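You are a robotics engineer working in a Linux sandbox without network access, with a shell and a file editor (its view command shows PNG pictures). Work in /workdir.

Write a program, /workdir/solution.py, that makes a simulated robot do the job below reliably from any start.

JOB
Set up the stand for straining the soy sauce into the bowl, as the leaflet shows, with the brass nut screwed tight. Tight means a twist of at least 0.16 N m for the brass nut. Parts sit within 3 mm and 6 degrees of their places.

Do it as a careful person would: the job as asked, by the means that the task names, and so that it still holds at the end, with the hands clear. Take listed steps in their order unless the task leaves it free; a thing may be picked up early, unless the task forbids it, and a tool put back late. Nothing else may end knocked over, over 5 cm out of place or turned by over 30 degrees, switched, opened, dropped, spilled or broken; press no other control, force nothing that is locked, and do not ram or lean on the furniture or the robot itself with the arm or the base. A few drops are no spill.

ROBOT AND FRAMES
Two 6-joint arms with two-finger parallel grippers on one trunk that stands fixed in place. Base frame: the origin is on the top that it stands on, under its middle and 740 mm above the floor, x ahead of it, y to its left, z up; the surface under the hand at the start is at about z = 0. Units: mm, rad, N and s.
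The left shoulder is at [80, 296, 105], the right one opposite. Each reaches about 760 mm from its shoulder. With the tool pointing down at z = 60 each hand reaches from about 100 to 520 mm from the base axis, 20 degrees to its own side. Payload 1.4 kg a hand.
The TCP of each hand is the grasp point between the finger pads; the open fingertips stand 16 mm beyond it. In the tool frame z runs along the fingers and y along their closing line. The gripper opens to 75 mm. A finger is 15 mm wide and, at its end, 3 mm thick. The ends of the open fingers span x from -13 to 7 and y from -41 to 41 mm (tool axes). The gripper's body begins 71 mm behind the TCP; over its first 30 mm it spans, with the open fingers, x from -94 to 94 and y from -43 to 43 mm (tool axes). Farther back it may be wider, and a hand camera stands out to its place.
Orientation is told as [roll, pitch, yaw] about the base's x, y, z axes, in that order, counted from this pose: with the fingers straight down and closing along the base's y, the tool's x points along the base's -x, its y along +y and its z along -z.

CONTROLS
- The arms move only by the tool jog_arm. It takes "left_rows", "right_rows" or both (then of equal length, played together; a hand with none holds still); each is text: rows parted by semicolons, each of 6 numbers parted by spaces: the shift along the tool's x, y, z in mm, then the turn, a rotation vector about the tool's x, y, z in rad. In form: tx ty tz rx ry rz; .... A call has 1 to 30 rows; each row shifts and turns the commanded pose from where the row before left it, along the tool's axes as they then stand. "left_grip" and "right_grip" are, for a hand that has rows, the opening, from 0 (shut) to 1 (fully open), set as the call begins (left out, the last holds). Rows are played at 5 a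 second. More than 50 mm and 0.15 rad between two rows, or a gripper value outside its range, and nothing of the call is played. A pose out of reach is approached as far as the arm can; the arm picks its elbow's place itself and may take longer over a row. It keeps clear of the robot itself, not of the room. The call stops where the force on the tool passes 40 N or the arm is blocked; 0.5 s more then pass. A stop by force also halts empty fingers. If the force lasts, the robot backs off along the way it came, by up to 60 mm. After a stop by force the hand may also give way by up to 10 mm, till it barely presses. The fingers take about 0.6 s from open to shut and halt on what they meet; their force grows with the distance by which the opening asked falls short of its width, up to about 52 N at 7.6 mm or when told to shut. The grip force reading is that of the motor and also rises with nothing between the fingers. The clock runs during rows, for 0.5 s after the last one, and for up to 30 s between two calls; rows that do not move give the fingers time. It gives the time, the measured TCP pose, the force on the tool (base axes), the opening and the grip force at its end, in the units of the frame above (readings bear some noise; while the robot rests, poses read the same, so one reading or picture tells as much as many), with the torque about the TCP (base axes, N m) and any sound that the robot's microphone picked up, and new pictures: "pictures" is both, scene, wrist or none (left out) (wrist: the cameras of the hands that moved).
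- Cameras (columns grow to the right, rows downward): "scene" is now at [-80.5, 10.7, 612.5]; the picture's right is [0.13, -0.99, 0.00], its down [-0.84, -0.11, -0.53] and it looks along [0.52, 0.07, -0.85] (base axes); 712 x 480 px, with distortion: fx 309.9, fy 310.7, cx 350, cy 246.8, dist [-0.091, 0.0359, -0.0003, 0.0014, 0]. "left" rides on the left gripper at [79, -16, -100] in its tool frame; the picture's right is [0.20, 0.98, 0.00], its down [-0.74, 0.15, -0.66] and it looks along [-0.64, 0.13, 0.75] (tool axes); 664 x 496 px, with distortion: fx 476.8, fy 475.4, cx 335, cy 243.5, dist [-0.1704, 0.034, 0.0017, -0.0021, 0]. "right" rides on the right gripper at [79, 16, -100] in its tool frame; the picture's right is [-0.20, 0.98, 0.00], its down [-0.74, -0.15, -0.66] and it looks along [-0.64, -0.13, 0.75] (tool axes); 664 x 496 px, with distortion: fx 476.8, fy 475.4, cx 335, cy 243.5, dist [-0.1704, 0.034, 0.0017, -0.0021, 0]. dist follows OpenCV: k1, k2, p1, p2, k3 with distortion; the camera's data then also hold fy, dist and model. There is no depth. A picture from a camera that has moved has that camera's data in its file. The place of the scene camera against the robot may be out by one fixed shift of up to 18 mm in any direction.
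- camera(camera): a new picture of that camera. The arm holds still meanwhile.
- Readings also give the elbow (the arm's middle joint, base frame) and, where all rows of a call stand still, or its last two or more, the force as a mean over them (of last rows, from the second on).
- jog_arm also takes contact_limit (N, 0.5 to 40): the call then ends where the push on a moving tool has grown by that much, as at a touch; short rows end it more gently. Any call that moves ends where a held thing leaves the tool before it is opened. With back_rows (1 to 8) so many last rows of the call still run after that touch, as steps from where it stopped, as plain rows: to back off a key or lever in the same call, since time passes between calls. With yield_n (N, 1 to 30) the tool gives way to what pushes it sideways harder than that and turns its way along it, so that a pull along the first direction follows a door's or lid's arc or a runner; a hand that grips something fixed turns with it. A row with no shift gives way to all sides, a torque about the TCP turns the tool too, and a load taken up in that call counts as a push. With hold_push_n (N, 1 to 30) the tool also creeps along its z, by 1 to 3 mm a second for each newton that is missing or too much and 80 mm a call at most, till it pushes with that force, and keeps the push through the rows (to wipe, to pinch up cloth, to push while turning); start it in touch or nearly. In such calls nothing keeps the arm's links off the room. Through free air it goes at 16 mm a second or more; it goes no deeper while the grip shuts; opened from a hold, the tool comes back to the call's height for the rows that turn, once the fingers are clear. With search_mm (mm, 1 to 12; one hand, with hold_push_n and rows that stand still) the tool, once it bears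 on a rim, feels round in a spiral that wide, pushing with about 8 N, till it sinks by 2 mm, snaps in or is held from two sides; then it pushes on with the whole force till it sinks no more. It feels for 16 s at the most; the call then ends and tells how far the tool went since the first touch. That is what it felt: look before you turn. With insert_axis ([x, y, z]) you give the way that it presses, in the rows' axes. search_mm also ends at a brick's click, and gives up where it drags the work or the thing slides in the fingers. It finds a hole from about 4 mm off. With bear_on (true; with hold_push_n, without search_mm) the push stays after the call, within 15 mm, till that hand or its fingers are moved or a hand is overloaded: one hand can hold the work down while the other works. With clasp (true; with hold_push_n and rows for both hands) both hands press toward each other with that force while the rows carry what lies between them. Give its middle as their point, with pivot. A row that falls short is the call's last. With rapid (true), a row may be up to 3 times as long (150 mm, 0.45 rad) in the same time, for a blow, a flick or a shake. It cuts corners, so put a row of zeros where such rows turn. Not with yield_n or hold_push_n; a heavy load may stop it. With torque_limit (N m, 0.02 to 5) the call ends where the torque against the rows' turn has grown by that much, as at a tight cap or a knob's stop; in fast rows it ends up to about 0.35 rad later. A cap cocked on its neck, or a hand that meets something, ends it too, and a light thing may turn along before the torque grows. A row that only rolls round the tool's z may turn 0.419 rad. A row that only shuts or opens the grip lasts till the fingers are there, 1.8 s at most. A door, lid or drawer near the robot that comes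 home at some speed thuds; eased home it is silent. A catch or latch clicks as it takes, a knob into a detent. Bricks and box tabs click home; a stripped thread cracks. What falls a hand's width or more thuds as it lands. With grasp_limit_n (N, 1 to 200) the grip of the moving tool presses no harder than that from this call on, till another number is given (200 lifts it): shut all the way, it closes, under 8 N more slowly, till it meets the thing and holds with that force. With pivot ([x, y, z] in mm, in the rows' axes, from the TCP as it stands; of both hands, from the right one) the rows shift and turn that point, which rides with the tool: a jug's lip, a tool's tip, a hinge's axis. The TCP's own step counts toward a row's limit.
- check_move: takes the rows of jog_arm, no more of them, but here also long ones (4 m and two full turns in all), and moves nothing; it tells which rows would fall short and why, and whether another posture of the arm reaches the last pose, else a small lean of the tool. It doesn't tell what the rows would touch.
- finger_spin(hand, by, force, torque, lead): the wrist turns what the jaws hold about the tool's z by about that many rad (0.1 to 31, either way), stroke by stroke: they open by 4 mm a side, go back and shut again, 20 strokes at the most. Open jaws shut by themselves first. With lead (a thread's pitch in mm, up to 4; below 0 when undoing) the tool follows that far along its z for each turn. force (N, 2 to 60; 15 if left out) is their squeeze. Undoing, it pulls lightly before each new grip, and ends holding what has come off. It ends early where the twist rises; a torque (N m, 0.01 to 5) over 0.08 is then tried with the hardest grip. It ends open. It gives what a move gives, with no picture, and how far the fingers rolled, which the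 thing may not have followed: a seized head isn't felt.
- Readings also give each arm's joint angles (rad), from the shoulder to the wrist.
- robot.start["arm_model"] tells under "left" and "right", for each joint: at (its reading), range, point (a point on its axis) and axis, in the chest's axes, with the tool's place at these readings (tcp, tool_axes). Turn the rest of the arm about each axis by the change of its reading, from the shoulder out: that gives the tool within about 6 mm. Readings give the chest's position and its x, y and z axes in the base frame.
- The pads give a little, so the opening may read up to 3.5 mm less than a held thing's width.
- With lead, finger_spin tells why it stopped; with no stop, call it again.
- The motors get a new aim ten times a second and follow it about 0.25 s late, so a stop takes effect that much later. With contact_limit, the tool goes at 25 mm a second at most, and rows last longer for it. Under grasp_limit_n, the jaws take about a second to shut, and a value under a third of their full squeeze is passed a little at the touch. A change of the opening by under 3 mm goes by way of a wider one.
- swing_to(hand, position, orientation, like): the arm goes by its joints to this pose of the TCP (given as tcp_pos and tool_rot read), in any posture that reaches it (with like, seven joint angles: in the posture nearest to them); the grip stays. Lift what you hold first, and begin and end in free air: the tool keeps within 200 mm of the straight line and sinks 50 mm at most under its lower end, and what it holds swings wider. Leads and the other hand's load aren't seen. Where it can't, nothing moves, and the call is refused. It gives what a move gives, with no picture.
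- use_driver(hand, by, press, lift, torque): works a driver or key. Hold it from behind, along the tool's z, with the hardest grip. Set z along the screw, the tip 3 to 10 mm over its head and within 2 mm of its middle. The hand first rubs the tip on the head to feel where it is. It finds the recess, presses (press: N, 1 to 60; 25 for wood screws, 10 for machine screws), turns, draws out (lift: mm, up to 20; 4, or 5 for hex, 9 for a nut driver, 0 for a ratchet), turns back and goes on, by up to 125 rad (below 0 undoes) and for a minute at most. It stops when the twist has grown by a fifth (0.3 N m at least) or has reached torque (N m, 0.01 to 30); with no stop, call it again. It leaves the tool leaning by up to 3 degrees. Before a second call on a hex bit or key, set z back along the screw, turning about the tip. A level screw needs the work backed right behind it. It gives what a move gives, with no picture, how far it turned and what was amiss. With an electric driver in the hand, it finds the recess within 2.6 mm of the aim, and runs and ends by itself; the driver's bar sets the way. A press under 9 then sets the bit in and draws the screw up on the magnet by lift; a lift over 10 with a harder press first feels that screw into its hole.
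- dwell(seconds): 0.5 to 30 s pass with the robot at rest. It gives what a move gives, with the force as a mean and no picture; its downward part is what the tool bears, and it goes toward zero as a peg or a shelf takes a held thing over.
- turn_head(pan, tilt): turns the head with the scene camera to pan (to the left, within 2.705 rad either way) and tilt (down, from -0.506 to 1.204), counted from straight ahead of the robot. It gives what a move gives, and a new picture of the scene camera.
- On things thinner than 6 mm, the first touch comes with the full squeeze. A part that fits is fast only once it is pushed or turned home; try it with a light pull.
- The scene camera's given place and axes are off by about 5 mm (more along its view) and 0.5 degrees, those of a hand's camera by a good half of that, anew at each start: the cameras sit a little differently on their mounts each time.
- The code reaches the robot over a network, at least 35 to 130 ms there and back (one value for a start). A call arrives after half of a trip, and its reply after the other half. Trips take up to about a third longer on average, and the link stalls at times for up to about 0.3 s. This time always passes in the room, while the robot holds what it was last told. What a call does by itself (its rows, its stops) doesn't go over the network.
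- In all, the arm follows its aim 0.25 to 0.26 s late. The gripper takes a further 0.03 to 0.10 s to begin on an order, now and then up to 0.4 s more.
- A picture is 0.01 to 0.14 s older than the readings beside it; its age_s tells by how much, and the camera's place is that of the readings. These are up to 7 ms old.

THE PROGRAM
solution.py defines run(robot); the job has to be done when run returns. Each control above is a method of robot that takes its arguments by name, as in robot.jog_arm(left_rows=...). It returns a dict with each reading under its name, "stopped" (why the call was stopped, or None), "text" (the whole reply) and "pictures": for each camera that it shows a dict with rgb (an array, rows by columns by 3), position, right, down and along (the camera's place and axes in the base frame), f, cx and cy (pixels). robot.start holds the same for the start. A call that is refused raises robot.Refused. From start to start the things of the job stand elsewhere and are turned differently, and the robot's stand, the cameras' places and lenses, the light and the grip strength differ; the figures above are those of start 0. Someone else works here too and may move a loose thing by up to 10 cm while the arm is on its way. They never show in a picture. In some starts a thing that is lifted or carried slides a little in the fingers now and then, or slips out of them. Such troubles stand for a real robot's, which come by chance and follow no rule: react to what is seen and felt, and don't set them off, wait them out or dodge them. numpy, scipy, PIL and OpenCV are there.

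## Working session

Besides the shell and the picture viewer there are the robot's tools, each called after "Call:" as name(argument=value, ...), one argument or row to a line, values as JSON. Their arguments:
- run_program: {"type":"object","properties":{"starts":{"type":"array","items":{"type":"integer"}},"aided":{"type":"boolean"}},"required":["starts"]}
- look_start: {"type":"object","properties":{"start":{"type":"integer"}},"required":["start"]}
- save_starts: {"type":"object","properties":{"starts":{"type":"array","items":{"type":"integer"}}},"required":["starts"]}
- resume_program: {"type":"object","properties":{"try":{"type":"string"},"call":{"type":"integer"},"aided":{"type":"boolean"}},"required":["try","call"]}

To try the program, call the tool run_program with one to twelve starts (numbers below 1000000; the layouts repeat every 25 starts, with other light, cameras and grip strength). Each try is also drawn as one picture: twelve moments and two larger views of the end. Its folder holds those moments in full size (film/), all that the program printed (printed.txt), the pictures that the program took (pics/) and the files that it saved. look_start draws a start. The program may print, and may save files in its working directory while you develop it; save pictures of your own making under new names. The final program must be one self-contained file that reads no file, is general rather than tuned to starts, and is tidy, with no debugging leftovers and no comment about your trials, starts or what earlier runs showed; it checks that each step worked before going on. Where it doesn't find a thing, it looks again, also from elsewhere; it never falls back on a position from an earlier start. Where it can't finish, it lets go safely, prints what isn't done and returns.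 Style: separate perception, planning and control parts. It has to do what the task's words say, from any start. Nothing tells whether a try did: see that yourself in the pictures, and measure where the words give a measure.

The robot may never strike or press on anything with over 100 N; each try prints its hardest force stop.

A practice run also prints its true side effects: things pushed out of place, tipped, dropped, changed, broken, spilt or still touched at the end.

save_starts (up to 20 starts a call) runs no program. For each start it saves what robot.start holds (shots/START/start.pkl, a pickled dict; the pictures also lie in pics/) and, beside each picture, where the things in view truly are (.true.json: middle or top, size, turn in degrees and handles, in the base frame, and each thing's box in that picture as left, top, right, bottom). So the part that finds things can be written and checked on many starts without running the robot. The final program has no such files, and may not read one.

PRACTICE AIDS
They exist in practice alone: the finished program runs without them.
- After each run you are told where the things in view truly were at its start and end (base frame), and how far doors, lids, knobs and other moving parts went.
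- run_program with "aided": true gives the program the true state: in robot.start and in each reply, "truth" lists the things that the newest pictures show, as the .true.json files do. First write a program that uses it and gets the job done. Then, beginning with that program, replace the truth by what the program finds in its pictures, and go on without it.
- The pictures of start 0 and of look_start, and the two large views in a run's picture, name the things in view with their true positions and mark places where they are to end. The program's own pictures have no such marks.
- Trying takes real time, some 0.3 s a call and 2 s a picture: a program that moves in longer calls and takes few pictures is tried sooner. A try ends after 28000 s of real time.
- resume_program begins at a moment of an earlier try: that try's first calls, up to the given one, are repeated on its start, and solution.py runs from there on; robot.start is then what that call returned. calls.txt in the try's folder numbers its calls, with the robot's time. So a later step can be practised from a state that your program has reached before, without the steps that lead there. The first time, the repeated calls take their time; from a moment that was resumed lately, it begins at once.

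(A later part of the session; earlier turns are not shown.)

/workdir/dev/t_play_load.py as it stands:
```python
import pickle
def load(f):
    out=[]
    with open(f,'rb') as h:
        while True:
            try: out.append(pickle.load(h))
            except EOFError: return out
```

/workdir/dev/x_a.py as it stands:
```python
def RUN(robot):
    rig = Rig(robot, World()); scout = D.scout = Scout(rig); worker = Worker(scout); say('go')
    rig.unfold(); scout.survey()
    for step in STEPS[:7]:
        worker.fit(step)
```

```bash
cd /workdir; cat /tmp/plan.txt; cat dev/t_plan.py
```

```text
bowl 28 0.0s
post 390 0.1s
lower arm 891 0.2s
funnel 199 0.0s
gauze disc 114 0.0s
spacer 324 0.0s
upper arm 891 0.0s
nut 324 0.0s
cup 3018 1.1s
basket 324 0.0s
== layout 2 [360.  70.]
  bowl       1.0s [28, 28]  r lean 31 tcp [43. 15. 35.] gap 12/12 az 75 q [ 1.03  0.28  1.76  0.56  0.15 -0.54] r23 wit 3.5 d275 el55 x99 r2 back2
  post       0.8s [160, 103]  l lean 66 tcp [ -2.  -0. 171.] gap 12/12 az -0 q [-0.78 -0.02  1.74  0.39  0.69 -0.38] r23 wit 1.0 d275 el25 x65 r3 back3
  lower arm  0.5s [37, 10]  l lean 48 tcp [-4.  0. 37.] gap 12/6 az -0 q [-0.7   0.25  1.06  1.11  0.5  -0.52] r23 wit 1.0 d220 el6 x82 r2 back3
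  funnel     1.3s [24, 21]  r lean 66 tcp [-7.  4. 76.] gap 12/7 az 60 q [ 0.9  -0.1   2.02  0.05  0.13 -0.06] r24 wit 0.8 d220 el15 x101 r2 back2
  gauze disc 1.5s [64, 43]  l lean 42 tcp [ 4.  1. 27.] gap 11/7 az -45 q [-0.69 -0.21  1.95  0.64 -0.06  0.07] r33 wit 0.5 d220 el15 x81 r2 back2
  spacer     0.7s [28, 24]  l lean 42 tcp [-0. -6. 21.] gap 7/10 az -0 q [-0.68  0.32  0.98  1.22  0.43 -0.54] r23 wit 1.1 d275 el6 x67 r2 back3
  upper arm  0.6s [51, 51]  l lean 48 tcp [-3. -0. 31.] gap 12/12 az 0 q [-0.7   0.24  1.1   1.08  0.5  -0.51] r23 wit 1.0 d220 el6 x82 r2 back2
  nut        1.1s [40, 31]  l lean 42 tcp [ 5. -3. 21.] gap 6/9 az -30 q [-0.56  0.21  1.15  1.03  0.03 -0.03] r23 stroke [-1.48] wit 0.7 d220 el6 x67 r2 back2
  cup        0.9s [84, 40]  l lean 54 tcp [-4. -6. 45.] gap 12/7 az -30 q [-0.81 -0.34  1.92  0.62  0.23 -0.17] r33 wit 0.6 d275 el25 x72 r2 back2
  basket     1.3s [30, 26]  r lean 42 tcp [-4.  4. 36.] gap 12/7 az 60 q [ 0.93  0.25  1.19  0.95  0.08 -0.09] r23 wit 0.7 d275 el25 x80 r2 back2
== layout 3 [345. -32.]
  bowl       1.2s [28, 28]  r lean 31 tcp [45. -9. 35.] gap 12/12 az 60 q [ 0.96 -0.03  2.11  0.5   0.05 -0.38] r24 wit 3.6 d275 el55 x99 r3 back2
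  post       0.9s [143, 138]  l lean 60 tcp [ -2.   0. 144.] gap 12/12 az -0 q [-0.96  0.31  1.36  0.67  0.79 -0.62] r32 wit 1.1 d275 el35 x57 r2 back3
  lower arm  2.5s [58, 42]  l lean 6 tcp [-0. -4. 34.] gap 12/12 az 120 q [ 0.79  0.54  1.35  1.21  0.1  -1.31] r22 back2 REGRASP l lean 54 tcp [-7. -0. 41.] gap 10/12 az 0 q [-0.95  0.53  0.68  1.24  0.72 -0.68] r23 wit 1.8 d275 el25 x47 r2 back3
  funnel     1.1s [21, 21]  r lean 66 tcp [-2. -8. 76.] gap 12/7 az 45 q [ 0.84 -0.46  2.28  0.15 -0.05  0.02] r23 wit 0.5 d220 el15 x87 r2 back2
  gauze disc 1.3s [50, 64]  r lean 24 tcp [ 0.  3. 28.] gap 12/7 az 45 q [ 0.82  0.14  1.5   1.07 -0.02  0.03] r23 wit 0.5 d220 el15 x76 r3 back2
  spacer     0.7s [28, 23]  r lean 42 tcp [ 0.  6. 21.] gap 5/10 az -0 q [ 0.78  0.41  0.84  1.31 -0.49  0.63] r33 wit 1.2 d275 el6 x67 r2 back3
  upper arm  0.5s [60, 57]  l lean 54 tcp [-7.  0. 41.] gap 10/12 az 0 q [-0.95  0.53  0.68  1.24  0.72 -0.68] r23 wit 1.8 d275 el25 x47 r2 back2
  nut        1.1s [35, 38]  l lean 42 tcp [-6.  0. 21.] gap 6/7 az -45 q [-0.74  0.45  0.81  1.13 -0.03  0.03] r23 stroke [-1.13] wit 0.6 d220 el6 x67 r2 back2
  cup        0.9s [102, 46]  r lean 30 tcp [ 3. -3. 47.] gap 12/6 az 45 q [ 0.83  0.1   1.3   1.19 -0.02  0.03] r23 wit 0.6 d275 el25 x75 r2 back2
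  basket     1.3s [26, 27]  r lean 36 tcp [-5. -0. 37.] gap 12/7 az 45 q [ 0.83  0.01  1.42  1.08 -0.03  0.03] r23 wit 0.6 d220 el6 x81 r2 back2
== layout 4 [360. -30.]
  bowl       1.0s [28, 28]  r lean 31 tcp [ 15. -43.  35.] gap 12/12 az 60 q [ 0.92  0.01  2.07  0.5   0.07 -0.41] r23 wit 4.1 d352 el55 x93 r2 back2
  post       0.7s [141, 136]  l lean 66 tcp [ -2.   0. 171.] gap 12/12 az 0 q [-0.95  0.29  1.36  0.55  0.84 -0.52] r22 wit 1.0 d275 el35 x62 r2 back3
  lower arm  1.9s [53, 39]  l lean 24 tcp [ 0. -4. 32.] gap 12/12 az 120 q [ 0.66  0.49  1.44  1.14  0.41 -1.42] r22 back2 REGRASP l lean 54 tcp [-7. -0. 41.] gap 10/12 az 0 q [-0.91  0.57  0.61  1.24  0.7  -0.65] r23 wit 1.8 d275 el25 x47 r2 back3
  funnel     1.2s [21, 24]  l lean 66 tcp [-9.  0. 76.] gap 12/7 az -45 q [-0.95 -0.22  2.12  0.07  0.15 -0.07] r24 wit 0.6 d220 el15 x87 r2 back2
  gauze disc 1.2s [50, 62]  r lean 42 tcp [-4. -2. 27.] gap 12/7 az 45 q [ 0.8  -0.1   1.87  0.62 -0.01  0.01] r33 wit 0.5 d220 el15 x81 r2 back2
  spacer     1.1s [28, 23]  r lean 48 tcp [-6.  0. 21.] gap 2/10 az -0 q [ 0.79  0.34  1.    1.12 -0.56  0.59] r33 wit 1.2 d275 el6 x67 r2 back3
  upper arm  0.5s [55, 53]  l lean 54 tcp [-7.  0. 41.] gap 10/12 az 0 q [-0.91  0.57  0.61  1.24  0.7  -0.65] r23 wit 1.8 d275 el25 x47 r2 back2
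  nut        1.1s [35, 38]  r lean 48 tcp [-6. -2. 21.] gap 6/9 az 30 q [ 0.66  0.18  1.25  0.86 -0.1   0.09] r34 stroke [-1.66] wit 0.7 d220 el6 x67 r2 back2
  cup        0.9s [100, 44]  r lean 54 tcp [ 7. -2. 45.] gap 12/4 az 75 q [ 0.59 -0.14  1.75  0.72  0.56 -0.47] r24 wit 0.5 d220 el15 x113 r2 back2
  basket     1.6s [26, 27]  l lean 48 tcp [ 3.  6. 36.] gap -1/7 az -45 q [-0.93  0.01  1.52  0.75  0.11 -0.1 ] r33 wit 0.7 d275 el25 x82 r2 back2
== layout 5 [360. 270.]
  bowl       0.7s [28, 0]  l lean 31 tcp [-41. -20.  35.] gap 12/12 az -15 q [-0.34 -0.42  2.41  0.59  0.04  0.23] r23 wit 4.6 d352 el25 x60 r2 back2
  post       0.5s [147, 47]  l lean 66 tcp [ -2.  -0. 171.] gap 12/12 az 0 q [-0.13 -0.4   2.07  0.3   0.12 -0.05] r23 wit 1.5 d275 el45 x70 r2 back2
  lower arm  2.1s [5, 14]  FAIL no way was found to hold it
  funnel     0.8s [20, 14]  l lean 54 tcp [ 2.  7. 78.] gap 12/7 az 15 q [-0.37 -0.63  2.17  0.74  0.5  -0.41] r23 wit 1.1 d220 el15 x55 r2 back2
  gauze disc 1.0s [59, 23]  l lean 42 tcp [-2. -4. 27.] gap 12/7 az -0 q [-0.16 -0.53  2.16  0.77  0.11 -0.12] r23 wit 0.8 d220 el15 x66 r2 back2
  spacer     0.7s [14, 9]  l lean 45 tcp [ 6. -0. 21.] gap 5/10 az -0 q [-0.11 -0.1   1.51  0.94  0.07 -0.08] r24 wit 1.0 d220 el6 x82 r2 back2
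  upper arm  0.6s [34, 14]  l lean 48 tcp [-3.  0. 31.] gap 12/12 az -0 q [-0.11 -0.12  1.52  0.89  0.08 -0.07] r23 wit 1.0 d220 el6 x82 r2 back2
  nut        17.8s [44, 18]  l lean 0 tcp [ 1. -1. 23.] gap 3/7 az -90 q [-0.72  0.34  1.67  1.12  0.    0.85] r25 stroke [-3.84] back3 REGRASP l lean 48 tcp [-6.  0. 21.] gap 5/12 az 0 q [-0.11 -0.15  1.58  0.85  0.08 -0.07] r33 stroke [-1.75] wit 1.1 d275 el15 x68 r2 back2
  cup        0.5s [28, 11]  l lean 30 tcp [ 2. -3. 47.] gap 12/6 az 30 q [-0.24 -0.19  1.56  1.36  0.35 -0.69] r23 wit 1.6 d275 el6 x66 r2 back2
  basket     1.3s [27, 16]  l lean 48 tcp [ 3. -6. 36.] gap 12/6 az -0 q [-0.18 -0.55  1.92  0.92  0.13 -0.12] r23 wit 1.0 d275 el15 x68 r2 back2
== layout 6 [ 360. -130.]
  bowl       0.8s [28, 28]  r lean 31 tcp [-15.  43.  35.] gap 12/12 az 45 q [ 0.74 -0.23  2.29  0.53  0.03 -0.34] r23 wit 4.6 d352 el55 x93 r2 back2
  post       0.5s [112, 188]  r lean 66 tcp [ -2.   0. 171.] gap 12/12 az 0 q [ 0.63 -0.18  1.9   0.34 -0.57  0.29] r32 wit 1.0 d275 el25 x65 r2 back2
  lower arm  0.4s [41, 14]  r lean 54 tcp [-7. -0. 41.] gap 12/12 az -0 q [ 0.59 -0.02  1.42  0.86 -0.47  0.37] r23 wit 0.9 d220 el6 x83 r2 back3
  funnel     0.8s [19, 23]  r lean 24 tcp [-3. -0. 81.] gap 12/7 az 30 q [ 0.58 -0.03  1.54  1.2  -0.02  0.05] r23 wit 0.6 d220 el15 x76 r2 back2
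  gauze disc 1.1s [39, 65]  r lean 42 tcp [ 4.  2. 27.] gap 12/7 az 30 q [ 0.59 -0.34  2.06  0.68 -0.04  0.05] r23 wit 0.5 d220 el15 x66 r2 back2
  spacer     0.5s [20, 12]  r lean 45 tcp [ 6.  0. 21.] gap 5/10 az -0 q [ 0.55  0.1   1.29  1.03 -0.38  0.41] r33 wit 0.9 d220 el6 x82 r2 back3
  upper arm  0.4s [43, 25]  r lean 48 tcp [-3. -0. 31.] gap 12/12 az 0 q [ 0.56  0.07  1.3   0.99 -0.4   0.39] r23 wit 0.9 d220 el6 x82 r2 back2
  nut        5.2s [29, 41]  l lean 42 tcp [-4. -4. 21.] gap 6/5 az -45 q [-0.82  0.02  2.2   0.17  0.02 -0.03] r22 stroke [-2.79] back2 REGRASP r lean 48 tcp [ 5. -5. 21.] gap 5/11 az 15 q [ 0.49 -0.01  1.45  0.85 -0.17  0.15] r33 stroke [-1.75] wit 0.9 d275 el15 x68 r2 back2
  cup        3.8s [100, 28]  l lean 48 tcp [ 4.  1. 38.] gap -16/12 az 45 q [-0.76  0.05  2.05  0.99  0.84 -1.53] r33 back2 REGRASP r lean 54 tcp [ 7. -2. 45.] gap 12/4 az 75 q [ 0.24 -0.25  1.78  1.    0.79 -0.82] r23 wit 0.5 d220 el15 x113 r2 back2
  basket     1.0s [22, 28]  r lean 42 tcp [ 3.  5. 36.] gap 12/7 az 30 q [ 0.59 -0.28  1.72  0.96 -0.04  0.05] r23 wit 0.7 d220 el6 x82 r2 back2
== layout 7 [360.  70.]
  bowl       0.7s [28, 28]  r lean 31 tcp [  9. -45.  35.] gap 12/12 az 45 q [ 0.83  0.31  1.72  0.55 -0.03  0.34] r23 wit 2.7 d275 el68 x64 r2 back2
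  post       0.5s [160, 129]  l lean 66 tcp [ -2.   0. 171.] gap 12/12 az 0 q [-0.78 -0.03  1.74  0.39  0.69 -0.38] r23 wit 1.0 d275 el25 x65 r2 back3
  lower arm  2.0s [37, 51]  l lean 0 tcp [ 0.  4. 28.] gap 12/12 az -30 q [ 0.89  0.25  1.8   1.08 -0.    1.41] r23 back2 REGRASP l lean 48 tcp [-4. -0. 37.] gap 12/6 az 0 q [-0.7   0.25  1.06  1.11  0.5  -0.52] r23 wit 1.0 d220 el6 x82 r2 back3
  funnel     0.9s [21, 21]  r lean 36 tcp [ 1. -5. 80.] gap 12/6 az 60 q [ 0.93  0.32  1.22  0.97  0.07 -0.09] r23 wit 0.7 d220 el15 x93 r2 back2
  gauze disc 1.4s [64, 43]  l lean 30 tcp [ 3. -2. 28.] gap 12/6 az -45 q [-0.7  -0.02  1.7   0.92 -0.04  0.07] r23 wit 0.5 d220 el15 x78 r3 back2
  spacer     0.7s [28, 24]  l lean 36 tcp [ 5. -0. 22.] gap 5/10 az -0 q [-0.65  0.47  0.71  1.43  0.37 -0.55] r23 wit 1.0 d220 el6 x81 r2 back3
  upper arm  0.6s [51, 51]  l lean 42 tcp [-3.  0. 31.] gap 12/12 az -0 q [-0.67  0.36  0.88  1.28  0.43 -0.53] r23 wit 1.0 d220 el6 x81 r2 back2
  nut        0.9s [40, 31]  l lean 42 tcp [ 5. -1. 21.] gap 6/9 az -30 q [-0.56  0.21  1.15  1.04  0.02 -0.03] r23 stroke [-1.48] wit 0.7 d220 el6 x67 r2 back2
  cup        0.7s [84, 40]  l lean 54 tcp [-5. -5. 45.] gap 12/7 az -45 q [-0.68 -0.35  1.93  0.6  -0.08  0.06] r33 wit 0.6 d275 el25 x85 r2 back2
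  basket     1.3s [30, 26]  l lean 48 tcp [ 3. -6. 36.] gap 12/7 az -45 q [-0.69 -0.26  1.76  0.78 -0.07  0.07] r23 wit 0.6 d220 el6 x82 r3 back2
== layout 8 [ 360. -180.]
  bowl       0.9s [28, 28]  r lean 31 tcp [-41. -20.  35.] gap 12/12 az 15 q [ 0.22 -0.32  2.35  0.55  0.01  0.27] r24 wit 3.7 d352 el68 x59 r2 back2
  post       0.5s [96, 151]  r lean 66 tcp [ -2.   0. 171.] gap 12/12 az 0 q [ 0.47 -0.29  1.99  0.31 -0.43  0.21] r32 wit 1.0 d275 el25 x65 r2 back2
  lower arm  0.6s [32, 5]  l lean 42 tcp [-3. -0. 31.] gap 12/12 az 60 q [-0.2  -0.11  2.24  0.71  0.69 -1.15] r23 back2 REGRASP r lean 54 tcp [-7.  0. 41.] gap 4/12 az -0 q [ 0.44 -0.12  1.53  0.82 -0.35  0.27] r22 wit 0.9 d220 el6 x83 r2 back3
  funnel     0.8s [16, 19]  r lean 54 tcp [ 5. -5. 78.] gap 12/7 az 30 q [ 0.36 -0.61  2.18  0.61  0.13 -0.1 ] r23 wit 0.5 d220 el15 x69 r2 back2
  gauze disc 0.9s [35, 61]  r lean 42 tcp [ 4. -1. 27.] gap 12/7 az 30 q [ 0.39 -0.43  2.11  0.72  0.09 -0.1 ] r23 wit 0.5 d220 el15 x66 r2 back2
  spacer     0.4s [18, 14]  r lean 45 tcp [-6. -0. 21.] gap 5/10 az -0 q [ 0.41 -0.    1.41  0.98 -0.28  0.3 ] r23 wit 0.9 d220 el6 x82 r2 back2
  upper arm  0.4s [35, 31]  r lean 48 tcp [-3.  0. 31.] gap 12/12 az 0 q [ 0.41 -0.03  1.42  0.94 -0.31  0.29] r23 wit 0.9 d220 el6 x82 r2 back2
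from tru import *
import sys
def world_of(s):
    W=World(); TH={}
    for t in truth(survey_log(s)):
        k=KN[t['name']]; b=W.add(k); b.name=t['name']; b.put(None,tpose(t),spread(1,.01)); TH.setdefault(k,[]).append(b)
    gb=TH[GREEN_BOARD][0].pose()[:3,3]
    for k,o in ((BASE,(-5,-250)),(LEAFLET,(255,-440)),(TUB,(80,-760))):
        if k not in TH: b=W.add(k); b.put(None,shift(gb[0]+o[0],gb[1]+o[1],0),spread(1,.01)); TH[k]=[b]
    for a in W.arms.values(): a.note(PARKED.copy(),np.zeros(6),75); a.looks=9
    g=TABLE_GRID; W.table_depth=np.minimum(np.minimum(g[:,0]-20,700-g[:,0]),780-abs(g[:,1]))
    return W,TH
def desc(k,g):
    z=g[:3,2]; return f'lean {np.degrees(np.arccos(-z[2])):.0f} tcp {g[:3,3].round(0)}'
if __name__=='__main__':
  for st in STEPS:
    t0=time.time(); print(st.part,len(grips_for(st.kind)[0]),f'{time.time()-t0:.1f}s')
  for s in map(int,sys.argv[1:]):
    W,TH=world_of(s); N={'base':TH[BASE][0]}; print('== layout',s,N['base'].pose()[:2,3])
    for st in STEPS:
        if not TH.get(st.kind): print('  missing',st.part); b=W.add(st.kind); b.put(N[st.host],st.seat,spread(1,.01)); N[st.part]=b; continue
        b=N[st.part]=TH[st.kind].pop(0); t0=time.time(); out=''
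        try:
            T=Transfer(W,b,N[st.host].pose()@st.seat,st.travel+12); nf={sd:int(np.isfinite(v).sum()) for sd,v in T.onward.items()}
            for it in range(3):
                side,tool=T.pick(LIFT+(20 if st.kind is POST else 0)); a=W.arms[side]
                R=Room(W,a); a.opening=opening_for(st.kind); q=R.postures(tool@shift(0,0,-STAND_OFF)); r1=R.route(q)
                g0=Room(W,a,[b]).gaps(R.postures(tool)[None],a.opening)[0]
                b.put(a,inverse(tool)@b.pose(),spread(1,.01)); a.load=b; a.note(a.posture_for(shift(0,0,LIFT+(20 if st.kind is POST else 0))@tool),np.zeros(6),st.kind.width)
                stop,pose=T.destination(side); t2=pose@inverse(b.relative()); R=Room(W,a); q2=R.postures(shift(0,0,stop.rise)@t2); r2=R.route(q2)
                out+=f' {side[0]} {desc(st.kind,inverse(b.relative()))} gap {g0:.0f}/{R.gaps(R.postures(t2)[None],opening_for(st.kind))[0]:.0f} az {np.degrees(np.arctan2(t2[1,2],t2[0,2])):.0f} q {q2} r{len(r1)}{len(r2)}'
                if st.kind is NUT: out+=f' stroke {np.diff(longest_stroke(R,NUT,pose,inverse(b.relative())))}'
                if stop is T.seat:
                    a.note(q2,np.zeros(6),st.kind.width); o=W.arms['left' if side=='right' else 'right']
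                    tg=pose[:3,3]+st.travel*UP; vp=viewpoints(Room(W,o),tg,220,.3,[a.camera()[:3,2]])
                    if vp: c=Room(W,o).tools(vp[0][1])@o.lens(); d=tg-c[:3,3]; out+=f' wit {vp[0][0]:.1f} d{norm(d):.0f} el{np.degrees(np.arcsin(-unit(d)[2])):.0f} x{np.degrees(np.arccos(unit(d)@a.camera()[:3,2])):.0f} r{len(Room(W,o).route(vp[0][1]))}'
                    else: out+=' NOWIT'
                a.load=None; b.put(None,pose,spread(1,.01)); a.note(a.posture_for(t2@shift(0,0,-STAND_OFF)),np.zeros(6),opening_for(st.kind)); out+=f' back{len(Room(W,a).route(PARKED))}'; a.note(PARKED.copy(),np.zeros(6),75)
                if stop is T.seat: break
                out+=' REGRASP'
        except Setback as e: out+=f' FAIL {e}'
        for a in W.arms.values(): a.load=None; a.note(PARKED.copy(),np.zeros(6),75)
        b.put(N[st.host],st.seat,spread(1,.01))
        print(f'  {st.part:10s} {time.time()-t0:.1f}s',list(nf.values()),out,flush=True)
```

```bash
cd /workdir; python3 build.py dev/x_dev.py dev/x_a.py; python3 -c "import ast;ast.parse(open('solution.py').read())"; cat build.py
```

```text
import glob,sys
src='\n\n'.join(open(f).read() for f in sorted(glob.glob('/workdir/src/*.py')))
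open('/workdir/dev/sol.py','w').write(src)
if len(sys.argv)>1:
    if sys.argv[1]=='final': open('/workdir/solution.py','w').write(src)
    else: open('/workdir/solution.py','w').write(src+'\n\n'+'\n\n'.join(open(f).read() for f in sys.argv[1:]))
```

Call:
run_program(
  starts=[0,2,6,8],
)

```text
start 0: the program ran to its end; ended at 276 s after 150 calls; force stops 0; side effects: none; picture: runs/016_start0/film.png
truly, at the start (base frame, mm): catch bowl middle [133.0, -111.0, 21.0], turned -105.0 degrees; square post middle [450.0, 235.0, 113.0], turned -90.0 degrees; ring arm middle [359.0, 466.0, 29.0], turned 22.0 degrees; steel funnel middle [465.0, -66.0, 47.0], turned 143.0 degrees; gauze disc middle [451.0, -296.0, 24.0], turned 18.0 degrees; red spacer middle [496.0, 170.0, 10.0], turned -70.0 degrees; ring arm middle [363.0, 315.0, 30.0], turned -90.0 degrees; strainer cup middle [280.0, -116.0, 30.0], turned 90.0 degrees; seed basket middle [240.0, -355.0, 17.0], turned -18.0 degrees; brass nut middle [240.0, 325.0, 17.0], turned 39.0 degrees; teal t-shirt middle [437.0, -435.0, 41.0]; blue board middle [365.0, -180.0, 16.0], turned -90.0 degrees; green board middle [365.0, 320.0, 17.0], turned -90.0 degrees; washing tub middle [445.0, -440.0, 35.0], turned 0.0 degrees; slate base middle [360.0, 70.0, 30.0], turned -90.0 degrees; blue straining cloth middle [591.0, 332.0, 15.0]
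truly, at the end (base frame, mm): catch bowl middle [326.0, 69.0, 41.0], turned -55.0 degrees; square post middle [430.0, 70.0, 125.0], turned -90.0 degrees; ring arm middle [359.0, 466.0, 29.0], turned 22.0 degrees; steel funnel middle [465.0, -66.0, 47.0], turned 143.0 degrees; gauze disc middle [451.0, -296.0, 24.0], turned 18.0 degrees; red spacer middle [496.0, 170.0, 10.0], turned -70.0 degrees; ring arm middle [363.0, 315.0, 30.0], turned -90.0 degrees; strainer cup middle [280.0, -116.0, 30.0], turned 90.0 degrees; seed basket middle [240.0, -355.0, 17.0], turned -18.0 degrees; brass nut middle [240.0, 325.0, 17.0], turned 39.0 degrees; slate base middle [360.0, 70.0, 30.0], turned -90.0 degrees; blue board middle [365.0, -180.0, 16.0], turned -90.0 degrees; straining stand leaflet middle [620.0, -120.0, 133.0], turned -90.0 degrees; green board middle [365.0, 320.0, 17.0], turned -90.0 degrees; blue straining cloth middle [591.0, 332.0, 15.0]; teal t-shirt middle [437.0, -435.0, 41.0]
survey done 40 97s real 117s
bowl done 77 152s real 197s
say('=====',st.part); old(self,st); print(st.part,'done',D.n,f'{D.t:.0f}s real {time.time()-D.t0:.0f}s'); checkpoint(st.part.split()[0])
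                                     ~~~^^^^^^^^^
  File "solution.py", line 2214, in fit
    self.check_seat(step, [each.side for each in (hand, witness) if each])
    ~~~~~~~~~~~~~~~^^^^^^^^^^^^^^^^^^^^^^^^^^^^^^^^^^^^^^^^^^^^^^^^^^^^^^^
  File "solution.py", line 2191, in check_seat
    raise Setback(f"it lies {norm(error[:3]):.1f} mm and {np.degrees(norm(error[3:])):.0f} degrees off its seat")
<run_path>.Setback: it lies 4.5 mm and 1 degrees off its seat

start 2: the program ran to its end; ended at 318 s after 190 calls; force stops 0; side effects: none; picture: runs/016_start2/film.png
truly, at the start (base frame, mm): catch bowl middle [438.0, -262.0, 29.0], turned 14.0 degrees; square post middle [434.0, 246.0, 113.0], turned -88.0 degrees; ring arm middle [348.0, 432.0, 30.0], turned -82.0 degrees; steel funnel middle [458.0, -57.0, 47.0], turned -14.0 degrees; gauze disc middle [364.0, -84.0, 24.0], turned 24.0 degrees; red spacer middle [228.0, 166.0, 12.0], turned 89.0 degrees; ring arm middle [343.0, 323.0, 30.0], turned -88.0 degrees; strainer cup middle [194.0, -178.0, 22.0], turned -144.0 degrees; seed basket middle [315.0, -288.0, 25.0], turned -55.0 degrees; brass nut middle [206.0, 85.0, 9.0], turned 40.0 degrees; green board middle [346.0, 328.0, 17.0], turned -88.0 degrees; blue board middle [365.0, -180.0, 16.0], turned -90.0 degrees; teal t-shirt middle [437.0, -435.0, 41.0]; washing tub middle [445.0, -440.0, 35.0], turned 0.0 degrees; slate base middle [360.0, 70.0, 30.0], turned -90.0 degrees; straining stand leaflet middle [618.0, -104.0, 133.0], turned -88.0 degrees
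truly, at the end (base frame, mm): catch bowl middle [326.0, 70.0, 41.0], turned 72.0 degrees; square post middle [429.0, 70.0, 125.0], turned -90.0 degrees; ring arm middle [367.0, 70.0, 127.0], turned -90.0 degrees; steel funnel middle [429.0, -45.0, 24.0], turned -78.0 degrees; gauze disc middle [364.0, -84.0, 24.0], turned 24.0 degrees; red spacer middle [228.0, 166.0, 12.0], turned 89.0 degrees; ring arm middle [343.0, 323.0, 30.0], turned -88.0 degrees; strainer cup middle [194.0, -178.0, 22.0], turned -144.0 degrees; seed basket middle [349.0, -201.0, 25.0], turned -54.0 degrees; brass nut middle [206.0, 85.0, 9.0], turned 40.0 degrees; straining stand leaflet middle [618.0, -104.0, 133.0], turned -88.0 degrees; blue board middle [365.0, -180.0, 16.0], turned -90.0 degrees; slate base middle [360.0, 70.0, 30.0], turned -90.0 degrees; washing tub middle [445.0, -440.0, 35.0], turned 0.0 degrees; green board middle [346.0, 328.0, 17.0], turned -88.0 degrees; blue straining cloth middle [591.0, 332.0, 15.0]
survey done 38 86s real 114s
bowl done 73 145s real 201s
post done 123 222s real 304s
lower arm done 173 291s real 409s
ion.py", line 1790, in glide
    self.follow(np.vstack([path, path[-1]]), force, free=free)
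    ~~~~~~~~~~~^^^^^^^^^^^^^^^^^^^^^^^^^^^^^^^^^^^^^^^^^^^^^^^
  File "solution.py", line 1777, in follow
    self.send(self.led(path, np.array(ways)) + torques / STIFFNESS)
    ~~~~~~~~~^^^^^^^^^^^^^^^^^^^^^^^^^^^^^^^^^^^^^^^^^^^^^^^^^^^^^^
  File "solution.py", line 1754, in send
    raise Setback(f"the {self.side} arm was stopped: {reply['stopped']}")
<run_path>.Setback: the right arm was stopped: stopped in row 5 (right hand): the held thing left the tool; the commanded pose is now the measured one

start 6: the program ran to its end; ended at 364 s after 186 calls; force stops 0; side effects: none; picture: runs/016_start6/film.png
truly, at the start (base frame, mm): catch bowl middle [420.0, -435.0, 29.0], turned -90.0 degrees; square post middle [450.0, 35.0, 113.0], turned -90.0 degrees; ring arm middle [295.0, 228.0, 30.0], turned -69.0 degrees; steel funnel middle [140.0, -433.0, 39.0], turned 177.0 degrees; gauze disc middle [324.0, -332.0, 24.0], turned 74.0 degrees; red spacer middle [319.0, 14.0, 18.0], turned 149.0 degrees; ring arm middle [201.0, 45.0, 27.0], turned -34.0 degrees; strainer cup middle [176.0, -247.0, 22.0], turned 71.0 degrees; seed basket middle [316.0, -410.0, 25.0], turned 5.0 degrees; brass nut middle [478.0, 304.0, 9.0], turned -136.0 degrees; blue board middle [365.0, -380.0, 16.0], turned -90.0 degrees; slate base middle [360.0, -130.0, 30.0], turned -90.0 degrees; green board middle [365.0, 120.0, 17.0], turned -90.0 degrees; straining stand leaflet middle [620.0, -320.0, 133.0], turned -90.0 degrees; white muslin middle [631.0, 327.0, 17.0]; blue straining cloth middle [591.0, 132.0, 15.0]
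truly, at the end (base frame, mm): catch bowl middle [326.0, -129.0, 41.0], turned -47.0 degrees; square post middle [429.0, -130.0, 125.0], turned -90.0 degrees; ring arm middle [367.0, -130.0, 127.0], turned -90.0 degrees; gauze disc middle [324.0, -332.0, 24.0], turned 75.0 degrees; red spacer middle [319.0, 14.0, 18.0], turned 149.0 degrees; ring arm middle [201.0, 45.0, 27.0], turned -34.0 degrees; strainer cup middle [176.0, -247.0, 22.0], turned 71.0 degrees; brass nut middle [478.0, 304.0, 9.0], turned -136.0 degrees; slate base middle [360.0, -130.0, 30.0], turned -90.0 degrees; green board middle [365.0, 120.0, 17.0], turned -90.0 degrees; white muslin middle [631.0, 327.0, 17.0]; blue straining cloth middle [591.0, 132.0, 15.0]; blue board middle [365.0, -380.0, 16.0], turned -90.0 degrees; straining stand leaflet middle [620.0, -320.0, 133.0], turned -90.0 degrees
survey done 60 182s real 220s
bowl done 96 234s real 302s
post done 143 301s real 393s
lower arm done 184 359s real 479s
art,'done',D.n,f'{D.t:.0f}s real {time.time()-D.t0:.0f}s'); checkpoint(st.part.split()[0])
                                     ~~~^^^^^^^^^
  File "solution.py", line 2204, in fit
    hand = hand or self.pick(part, transfer)
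                   ~~~~~~~~~^^^^^^^^^^^^^^^^
  File "solution.py", line 2061, in pick
    side, tool = transfer.pick(rise)
                 ~~~~~~~~~~~~~^^^^^^
  File "solution.py", line 1590, in pick
    self.widen()
    ~~~~~~~~~~^^
  File "solution.py", line 1572, in widen
    raise Setback("no way was found to hold it")
<run_path>.Setback: no way was found to hold it

start 8: the program ran to its end; ended at 134 s after 56 calls; force stops 0; side effects: st bowl is still touched; picture: runs/016_start8/film.png
truly, at the start (base frame, mm): catch bowl middle [420.0, -485.0, 29.0], turned -90.0 degrees; square post middle [450.0, -15.0, 113.0], turned -90.0 degrees; ring arm middle [295.0, 186.0, 30.0], turned -122.0 degrees; steel funnel middle [447.0, -333.0, 47.0], turned 135.0 degrees; gauze disc middle [351.0, -328.0, 24.0], turned 98.0 degrees; red spacer middle [192.0, 1.0, 10.0], turned 7.0 degrees; ring arm middle [363.0, 65.0, 30.0], turned -90.0 degrees; strainer cup middle [220.0, -465.0, 30.0], turned -137.0 degrees; seed basket middle [246.0, -595.0, 17.0], turned -58.0 degrees; brass nut middle [398.0, 1.0, 17.0], turned -75.0 degrees; slate base middle [360.0, -180.0, 30.0], turned -90.0 degrees; blue board middle [365.0, -430.0, 16.0], turned -90.0 degrees; straining stand leaflet middle [610.0, -364.0, 133.0], turned -89.0 degrees; green board middle [365.0, 70.0, 17.0], turned -90.0 degrees; white muslin middle [631.0, 277.0, 17.0]; blue straining cloth middle [591.0, 82.0, 15.0]
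truly, at the end (base frame, mm): catch bowl middle [420.0, -487.0, 58.0], turned -90.0 degrees; square post middle [450.0, -15.0, 113.0], turned -90.0 degrees; ring arm middle [295.0, 186.0, 30.0], turned -122.0 degrees; steel funnel middle [447.0, -333.0, 47.0], turned 135.0 degrees; gauze disc middle [351.0, -328.0, 24.0], turned 98.0 degrees; red spacer middle [192.0, 1.0, 10.0], turned 7.0 degrees; ring arm middle [363.0, 65.0, 30.0], turned -90.0 degrees; seed basket middle [246.0, -595.0, 17.0], turned -58.0 degrees; brass nut middle [398.0, 1.0, 17.0], turned -75.0 degrees; blue board middle [365.0, -430.0, 16.0], turned -90.0 degrees; teal t-shirt middle [437.0, -685.0, 41.0]; washing tub middle [445.0, -690.0, 35.0], turned 0.0 degrees; straining stand leaflet middle [610.0, -364.0, 133.0], turned -89.0 degrees; slate base middle [360.0, -180.0, 30.0], turned -90.0 degrees
survey done 44 109s real 135s
ine 2084, in pick
    self.check_hold(hand)
    ~~~~~~~~~~~~~~~^^^^^^
  File "solution.py", line 2247, in <lambda>
    old=getattr(cls,name); setattr(cls,name,lambda self,*a,**k: f(old,self,*a,**k))
                                                                ~^^^^^^^^^^^^^^^^^
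  File "solution.py", line 2293, in _
    old(self,h,w); p=h.arm.load; st=D.step; off=inverse(self.things[st.host].pose()@st.seat)@p.pose()
    ~~~^^^^^^^^^^
  File "solution.py", line 2056, in check_hold
    raise Setback("it has moved too far in the fingers")
<run_path>.Setback: it has moved too far in the fingers
```

```bash
cd /workdir; sed -n '/===== post/,$p' runs/016_start0/log.txt | cut -c1-260 | head -150
```

```text
[77 152s] ===== post
[78 160s] travel right 2 [0.0, -0.6, 1.45, 0.7, 0.0, 0.0] short [16.7 -3.8  2.3  6.9 -2.3 -0.8]
[79 161s] opening left 32.0 -> 31.7 0.1
[80 163s] travel left 2 [-0.29, -0.48, 2.43, -0.01, 0.26, -0.13] short [ 5.1  1.4  3.2 -6.9 -4.1 -1.3]
[81 163s]   reg (81, 'left') [-0.5  0.3  0.3 -0.6  0.1  1.1] 0.5s leaflet:0.88 post:0.86 
[82 166s] glide left [ 29.7   1.  -10. ] err [ 0.2 -0.1 -0.9  7.4 -1.3 -0.8] F [-5.1, -0.8, -2.6] 31.7
[82 166s] trim 0 err [ 0.2 -0.1 -0.9] [ 7.4 -1.3 -0.8] bias [ 1.9 -0.   0.2  2.3 -2.2 -3.4] f [1.32, 0.98, 0.99, 1.07, 0.97, 0.94]
[83 166s]   reg (83, 'left') [-0.4  0.   0.2 -0.9 -0.5  0.8] 0.6s leaflet:0.89 post:0.93 
[84 168s] glide left [18.8  0.3 -5.5] err [ 0.3 -0.9 -0.3 -2.6 -1.9 -2.2] F [-6.5, -0.6, -2.3] 31.7
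[84 168s] trim 0 err [ 0.3 -0.9 -0.3] [-2.6 -1.9 -2.2] bias [ 2.5 -0.7 -0.2  3.9 -2.  -2.8] f [1.32, 0.96, 1.0, 1.05, 0.96, 0.92]
[85 168s]   reg (85, 'left') [ 0.  -0.2 -0.1 -0.7  0.4  1.3] 0.5s leaflet:0.92 post:0.95 
[85 168s] trim 0 err [-0.  -0.9 -0.5] [-1.7 -4.7 -2. ] bias [ 2.5 -0.7 -0.2  3.9 -2.  -2.8] f [1.32, 0.96, 1.0, 1.05, 0.96, 0.92]
[86 170s] opening left 0.0 -> 13.9 25.5
[87 172s] glide left [ 0.  0. 40.] err [-0.6  0.6 -3.4 -5.4 15.4 -0.2] F [-0.2, -1.4, -5.6] 13.9
[88 172s]   reg (88, 'left') [-0.3  0.2 -0.  -1.5 -2.1 -0.7] 0.5s leaflet:0.89 post:0.94  held [ 0.   0.3  2.2  0.  45.1 -4.5]
[88 172s] hold post tcp [ -3.3  -0.3 171.3] z [0.97, -0.0, -0.26] | off [ 14.7 164.7  27.1] [47.8 12. ] yaw 2
[89 176s] travel left 3 [-0.77, -0.07, 1.93, 0.12, 0.73, -0.3] short [-6.8 -0.1 -2.7  5.9 12.4  2.7]
[90 176s]   reg (90, 'left') [ 0.3 -1.4 -0.5  5.4  0.8  0. ] 0.5s leaflet:1.00 post:0.88  held [-0.4  0.1  0.5 -1.1  4.  -1.5]
[90 176s] hold post tcp [ -3.9  -0.4 171. ] z [0.97, -0.0, -0.26] | off [ 0.7 -1.1 50.3] [11.2 10.4] yaw -3
[91 177s] opening right 75.0 -> 74.6 0.0
[92 182s] travel right 2 [0.31, 0.14, 2.28, -0.16, 1.01, 1.01] short [-15.2  -1.8  -1.1   2.7  -1.4   0.2]
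[93 182s]   reg (93, 'right') [ 0.3  1.   1.  -2.5 -0.9 -3.1] 1.3s base:0.77 green b:0.78 leaflet:0.83 post:0.90 bowl:0.59 spacer:0.68 funnel:0.72  held [ -0.    0.3   0.8   2.  -33.7   3. ]
[94 185s] glide left [-1.5 -2.7 -4.7] err [ 0.5 -0.4  0.3 -0.1  3.1  5.9] F [-3.3, 4.8, -5.9] 13.9
[94 185s] trim 0 err [ 0.  -0.3  0.3] [-0.1  3.1  5.9] bias [-0.9 -4.1  2.7 -8.4  2.6  1.2] f [1.39, 0.97, 0.98, 0.88, 1.09, 0.88]
[95 185s]   reg (95, 'left') [ 0.2 -0.5 -0.2  3.5  0.5 -1.6] 0.6s leaflet:0.97 post:0.88  held [-0.5 -0.2 -0.3 -4.3 35.9 -5.3]
[96 185s]   reg (96, 'right') [-0.4 -1.2 -0.2  3.9 -0.6 -1.9] 0.3s base:0.77 green b:0.78 leaflet:0.90 post:0.89 bowl:0.61 spacer:0.66 funnel:0.68  held [-0.2  0.   0.2 -0.8  3.7 -1.6]
[96 185s] hold post tcp [ -4.3  -0.6 171.4] z [0.96, -0.0, -0.29] | off [-1.3 -0.4 46.3] [9.6 4.9] yaw 6
[97 187s] glide left [-0.4 -0.4 -3.3] err [ 0.3 -0.4 -1.3  1.6  4.2  0.9] F [4.9, -3.3, 1.7] 13.9
[97 187s] trim 0 err [-0.5 -0.2 -1.3] [1.6 4.2 0.9] bias [ -1.1  -5.    2.9 -10.1   2.6   2.8] f [1.4, 1.0, 0.98, 0.92, 1.09, 0.93]
[98 187s]   reg (98, 'left') [ 0.1 -0.5 -0.2  2.5  0.3 -0.1] 0.6s leaflet:1.00 post:0.89  held [-0.4 -0.2 -0.3 -1.4 34.8 -3.7]
[99 187s]   reg (99, 'right') [-0.1  0.   0.1 -0.   0.5 -0.8] 0.6s base:0.80 green b:0.80 leaflet:0.88 post:0.89 bowl:0.59 spacer:0.67 funnel:0.70  held [-1.   0.2  1.1  1.9 -2.5  0.8]
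[99 187s] hold post tcp [ -5.7  -0.8 170.7] z [0.96, 0.0, -0.29] | off [ 0.9  0.2 41.5] [4.  0.1] yaw -1
[100 189s] trim 1 err [ 0.  -0.5 -0.8] [-1.9  2.9 -1. ] bias [-1.1 -5.3  2.9 -8.5  2.6  2.5] f [1.4, 1.0, 0.98, 0.95, 1.09, 0.93]
[101 191s] glide left [ -0.6   0.2 -10.7] err [  1.7  -1.8   8.6  -9.9 -28.2   5.2] F [-0.2, 0.6, 3.2] 13.9
[103 197s] WIGGLE 2.5 [ -1.7   0.8   0.4   8.3  23.8 -13.4]
[105 203s] WIGGLE 4.5 [-1.1 -0.4  0.2 -6.   0.4  0.1]
[107 210s] WIGGLE 7.0 [ 1.2  2.2 -0.1 -3.3 -4.6 11.4]
[108 210s]   reg (108, 'left') [ 0.1 -0.7 -0.2  3.4  1.  -2.3] 0.5s leaflet:1.00 post:0.90  held [ 0.3 -0.2 -1.3 11.4 33.7 -5.4]
[109 210s]   reg (109, 'right') [ 0.1 -0.1 -0.1  0.8  0.  -0.1] 0.4s base:0.78 green b:0.79 leaflet:0.90 post:0.87 bowl:0.60 spacer:0.67 funnel:0.69  held [ 0.7 -0.  -0.9 12.8 -1.1 -0.9]
[109 210s] hold post tcp [ -4.6  -0.7 171.1] z [0.96, 0.01, -0.29] | off [-0.5 -1.1 38.6] [-6.8 19.2] yaw -9
[110 212s] glide left [ 1.7 -2.3 -7.5] err [  0.9  -1.3   7.5 -13.  -20.1  -1.8] F [-3.9, 5.7, -2.9] 13.9
[112 219s] WIGGLE 2.5 [-1.3 -0.3  0.9  6.2  9.9 -2.4]
[114 225s] WIGGLE 4.5 [-0.1  0.2 -0.1 -1.2  4.3  3.2]
[116 232s] WIGGLE 7.0 [-0.1  0.9  0.2 -4.  -2.  -0.6]
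[117 234s] glide left [ 0.6  0.5 13.6] err [-0.1 -0.3  0.1  3.9 -1.6 -2.2] F [-3.2, 4.5, -5.2] 13.9
[118 234s]   reg (118, 'left') [-0.  -0.4 -0.2  2.4  1.  -2.8] 0.5s leaflet:1.00 post:0.92  held [-0.4 -0.2 -0.5 -4.5 40.1 -5.8]
[119 234s]   reg (119, 'right') [ 0.   0.   0.1 -0.2 -0.1 -0.2] 0.4s base:0.80 green b:0.76 leaflet:0.91 post:0.88 bowl:0.58 spacer:0.70 funnel:0.68  held [-0.2 -0.  -0.2 -2.6 11.6 -2.2]
[119 234s] hold post tcp [ -4.5  -0.7 170.9] z [0.96, 0.01, -0.28] | off [-3.1  0.8 52.5] [11.7  1.5] yaw 1
[120 236s] glide left [ 1.1 -1.1 -5.5] err [ 0.4 -0.7 -0.7  1.1  3.1 -0.4] F [0.9, 0.1, 1.8] 13.9
[120 236s] trim 0 err [-0.1 -0.5 -0.7] [ 1.1  3.1 -0.4] bias [-1.5 -6.   3.1 -8.8  2.9  0.8] f [1.4, 0.99, 1.02, 1.02, 1.09, 0.9]
[121 236s]   reg (121, 'left') [ 0.1 -0.3 -0.2  1.9  0.3 -0.1] 0.6s leaflet:0.97 post:0.90  held [-0.2 -0.2 -0.4 -2.9 29.  -3.7]
[122 236s]   reg (122, 'right') [ 0.  -0.1 -0.  -0.  -0.1 -0.2] 0.3s base:0.80 green b:0.76 leaflet:0.93 post:0.84 bowl:0.59 spacer:0.66 funnel:0.70  held [-0.6  0.1  0.7 -0.3 -6.8  0.5]
[122 236s] hold post tcp [ -5.4  -0.8 170.5] z [0.96, 0.01, -0.29] | off [ 1.5  0.1 46.1] [-2.4 -0.3] yaw -0
[123 238s] glide left [-1.1  0.  -3. ] err [-0.  -0.6 -1.  -3.  -3.7  3.4] F [4.3, -2.7, 0.1] 13.9
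[127 242s] trim 4 err [2.  0.1 1.2] [ -3.8 -13.1  12.9] bias [-0.7 -1.4  1.1 -1.3  2.   2. ] f [1.39, 0.98, 0.97, 0.96, 1.08, 0.86]
[128 242s]   reg (128, 'left') [-0.2 -0.2 -0.1  1.7 -0.1 -2.8] 0.7s leaflet:1.00 post:0.93  held [ 0.4 -0.3 -1.1 -1.4 33.5 -3.4]
[129 242s]   reg (129, 'right') [-0.1  0.1  0.   0.1 -0.5  0.2] 0.3s base:0.78 green b:0.76 leaflet:0.94 post:0.86 bowl:0.59 spacer:0.67 funnel:0.70  held [ 0.3 -0.  -0.3  0.5 -0.8  0.6]
[129 242s] hold post tcp [ -5.1  -0.8 170.7] z [0.96, 0.01, -0.29] | off [ 0.9  0.1 43.7] [-12.8   6.6] yaw 10
[133 247s] trim 4 err [0.3 0.5 0.2] [ 5.9 -9.2 -4.7] bias [-0.7 -4.   1.1 -1.3  0.3  1. ] f [1.39, 0.99, 0.97, 0.96, 1.11, 0.88]
[134 249s] glide left [  1.2   0.5 -11.6] err [  1.7   1.4   1.1   2.8 -11.5   5.3] F [-1.6, 0.7, 0.0] 13.9
[135 249s]   reg (135, 'left') [ 0.1 -0.4 -0.1  2.3  1.  -2. ] 0.6s leaflet:1.00 post:0.88  held [ 0.1 -0.2 -0.9 -3.6 36.  -0.8]
[136 249s]   reg (136, 'right') [ 0.   0.  -0.   0.   0.   0.1] 0.3s base:0.80 green b:0.78 leaflet:0.94 post:0.90 bowl:0.59 spacer:0.69 funnel:0.75  held [ 0.4 -0.1 -0.5 -2.1  1.2  3.4]
[136 249s] hold post tcp [ -4.5  -0.7 171. ] z [0.96, 0.01, -0.29] | off [ 2.4  2.5 31.2] [-8.7 -3.6] yaw 6
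[137 252s] glide left [ -1.1  -1.8 -32.1] err [  2.1   3.   12.2 -11.8 -33.5  15.6] F [0.0, 1.6, 3.6] 13.9
[139 258s] WIGGLE 2.5 [ -0.4  -0.9  -3.2  15.7  35.8 -10.4]
[141 264s] WIGGLE 4.5 [ 0.1  0.1 -6.4 -2.6  8.2 -1.2]
[143 271s] WIGGLE 7.0 [  0.    0.1  -1.8  -4.5 -12.5   4.4]
[144 271s]   reg (144, 'left') [ 0.1 -0.5 -0.1  2.4  0.7 -1. ] 0.5s leaflet:1.00 post:0.91  held [-0.5 -0.1 -0.2  8.2 33.7 -4.7]
[145 271s]   reg (145, 'right') [ 0.  -0.1 -0.   0.7 -0.7  0.2] 0.4s base:0.81 green b:0.78 leaflet:0.95 post:0.84 bowl:0.60 spacer:0.64  held [-0.5  0.1  0.6 10.3  1.  -0.7]
[145 271s] hold post tcp [ -5.2  -0.8 170.6] z [0.96, 0.02, -0.29] | off [ 1.9  1.9 -0.5] [1.2 8.6] yaw -3
[147 274s] opening left 32.0 -> 31.8 0.1
[148 276s] glide left [-47.8  -0.4  14.6] err [ 0.5 -1.   0.6 -2.3 -1.8 -0.6] F [4.0, -3.6, 1.4] 31.8
[149 276s]   reg (149, 'left') [ 0.2 -0.8 -0.2  4.8  0.2  0.3] 0.5s leaflet:1.00 post:0.88 
[150 276s]   reg (150, 'right') [-0.  -0.  -0.   0.3  0.1 -0.4] 0.2s base:0.79 green b:0.79 leaflet:0.92 post:0.80 bowl:0.56 spacer:0.68 
[150 276s] seat post [ 3.1  3.  -1.2 -7.6  7.8 -6.7]
[150 276s] SETBACK it lies 4.5 mm and 1 degrees off its seat
[150 276s] Traceback (most recent call last):
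  File "solution.py", line 2330, in run
    try: (RUN if 'RUN' in globals() else _run)(robot)
         ~~~~~~~~~~~~~~~~~~~~~~~~~~~~~~~~~~~~~^^^^^^^
  File "solution.py", line 2339, in RUN
    worker.fit(step)
    ~~~~~~~~~~^^^^^^
  File "solution.py", line 2247, in <lambda>
    old=getattr(cls,name); setattr(cls,name,lambda self,*a,**k: f(old,self,*a,**k))
                                                                ~^^^^^^^^^^^^^^^^^
  File "solution.py", line 2300, in _
    D.step=st; say('=====',st.part); old(self,st); print(st.part,'done',D.n,f'{D.t:.0f}s real {time.time()-D.t0:.0f}s'); checkpoint(st.part.split()[0])
                                     ~~~^^^^^^^^^
  File "solution.py", line 2214, in fit
    self.check_seat(step, [each.side for each in (hand, witness) if each])
    ~~~~~~~~~~~~~~~^^^^^^^^^^^^^^^^^^^^^^^^^^^^^^^^^^^^^^^^^^^^^^^^^^^^^^^
  File "solution.py", line 2191, in check_seat
    raise Setback(f"it lies {norm(error[:3]):.1f} mm and {np.degrees(norm(error[3:])):.0f} degrees off its seat")
<run_path>.Setback: it lies 4.5 mm and 1 degrees off its seat
```

```bash
cd /workdir/dev; cat show.py; python3 show.py 016_start0 149 150
```

```text
from tru import *
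from t_play_load import load
import sys,os
KK={**FURNITURE,**PART_KINDS}
def pic(run,n,name):
    f=f'{run}/pics/{n:03d}_{name}'; j=json.load(open(f+'.json')); j['rgb']=cv2.imread(f+'.png')[...,::-1].copy(); return j
def rundir(t): return glob.glob(f'/workdir/runs/{t}*')[0]
def picmap(run,R):
    calls=[(r['n'],r['args'].get('camera','scene')) for r in R if r['k']=='call' and r['control'] in('camera','turn_head')]
    files=sorted((int(os.path.basename(f).split('_')[0]),os.path.basename(f)[:-4].split('_')[1]) for f in glob.glob(run+'/pics/*.png')); 
    return dict(zip(calls[::-1],files[::-1]))
if __name__=='__main__':
    run=rundir(sys.argv[1]); R=load(run+'/rec.pkl'); M=picmap(run,R); ims=[]; raw='raw' in sys.argv; zoom='zoom' in sys.argv
    for n in [int(a) for a in sys.argv[2:] if a.isdigit()]:
        key=[k for k in M if k[0]==n][0]; v=View(pic(run,*M[key])); rr=[r for r in R if r['k']=='reg' and r['pic'][0]==n]; sc=2 if zoom else 1
        im=cv2.resize(v.rgb[...,::-1],None,fx=sc,fy=sc,interpolation=cv2.INTER_CUBIC)
        if rr and not raw: im=overlay(v,rr[-1]['cam'],[(KK[k].solid,p) for k,p in rr[-1]['bodies']],sc)
        if zoom: im=im[140:640,330:1000].copy()
        cv2.putText(im,str(key),(5,20),0,.6,(0,255,255),2); ims.append(im)
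    mont(ims,'/workdir/view/m1.png',min(len(ims),2 if len(ims)<=4 else 3),1 if len(ims)<=4 else .8)
```

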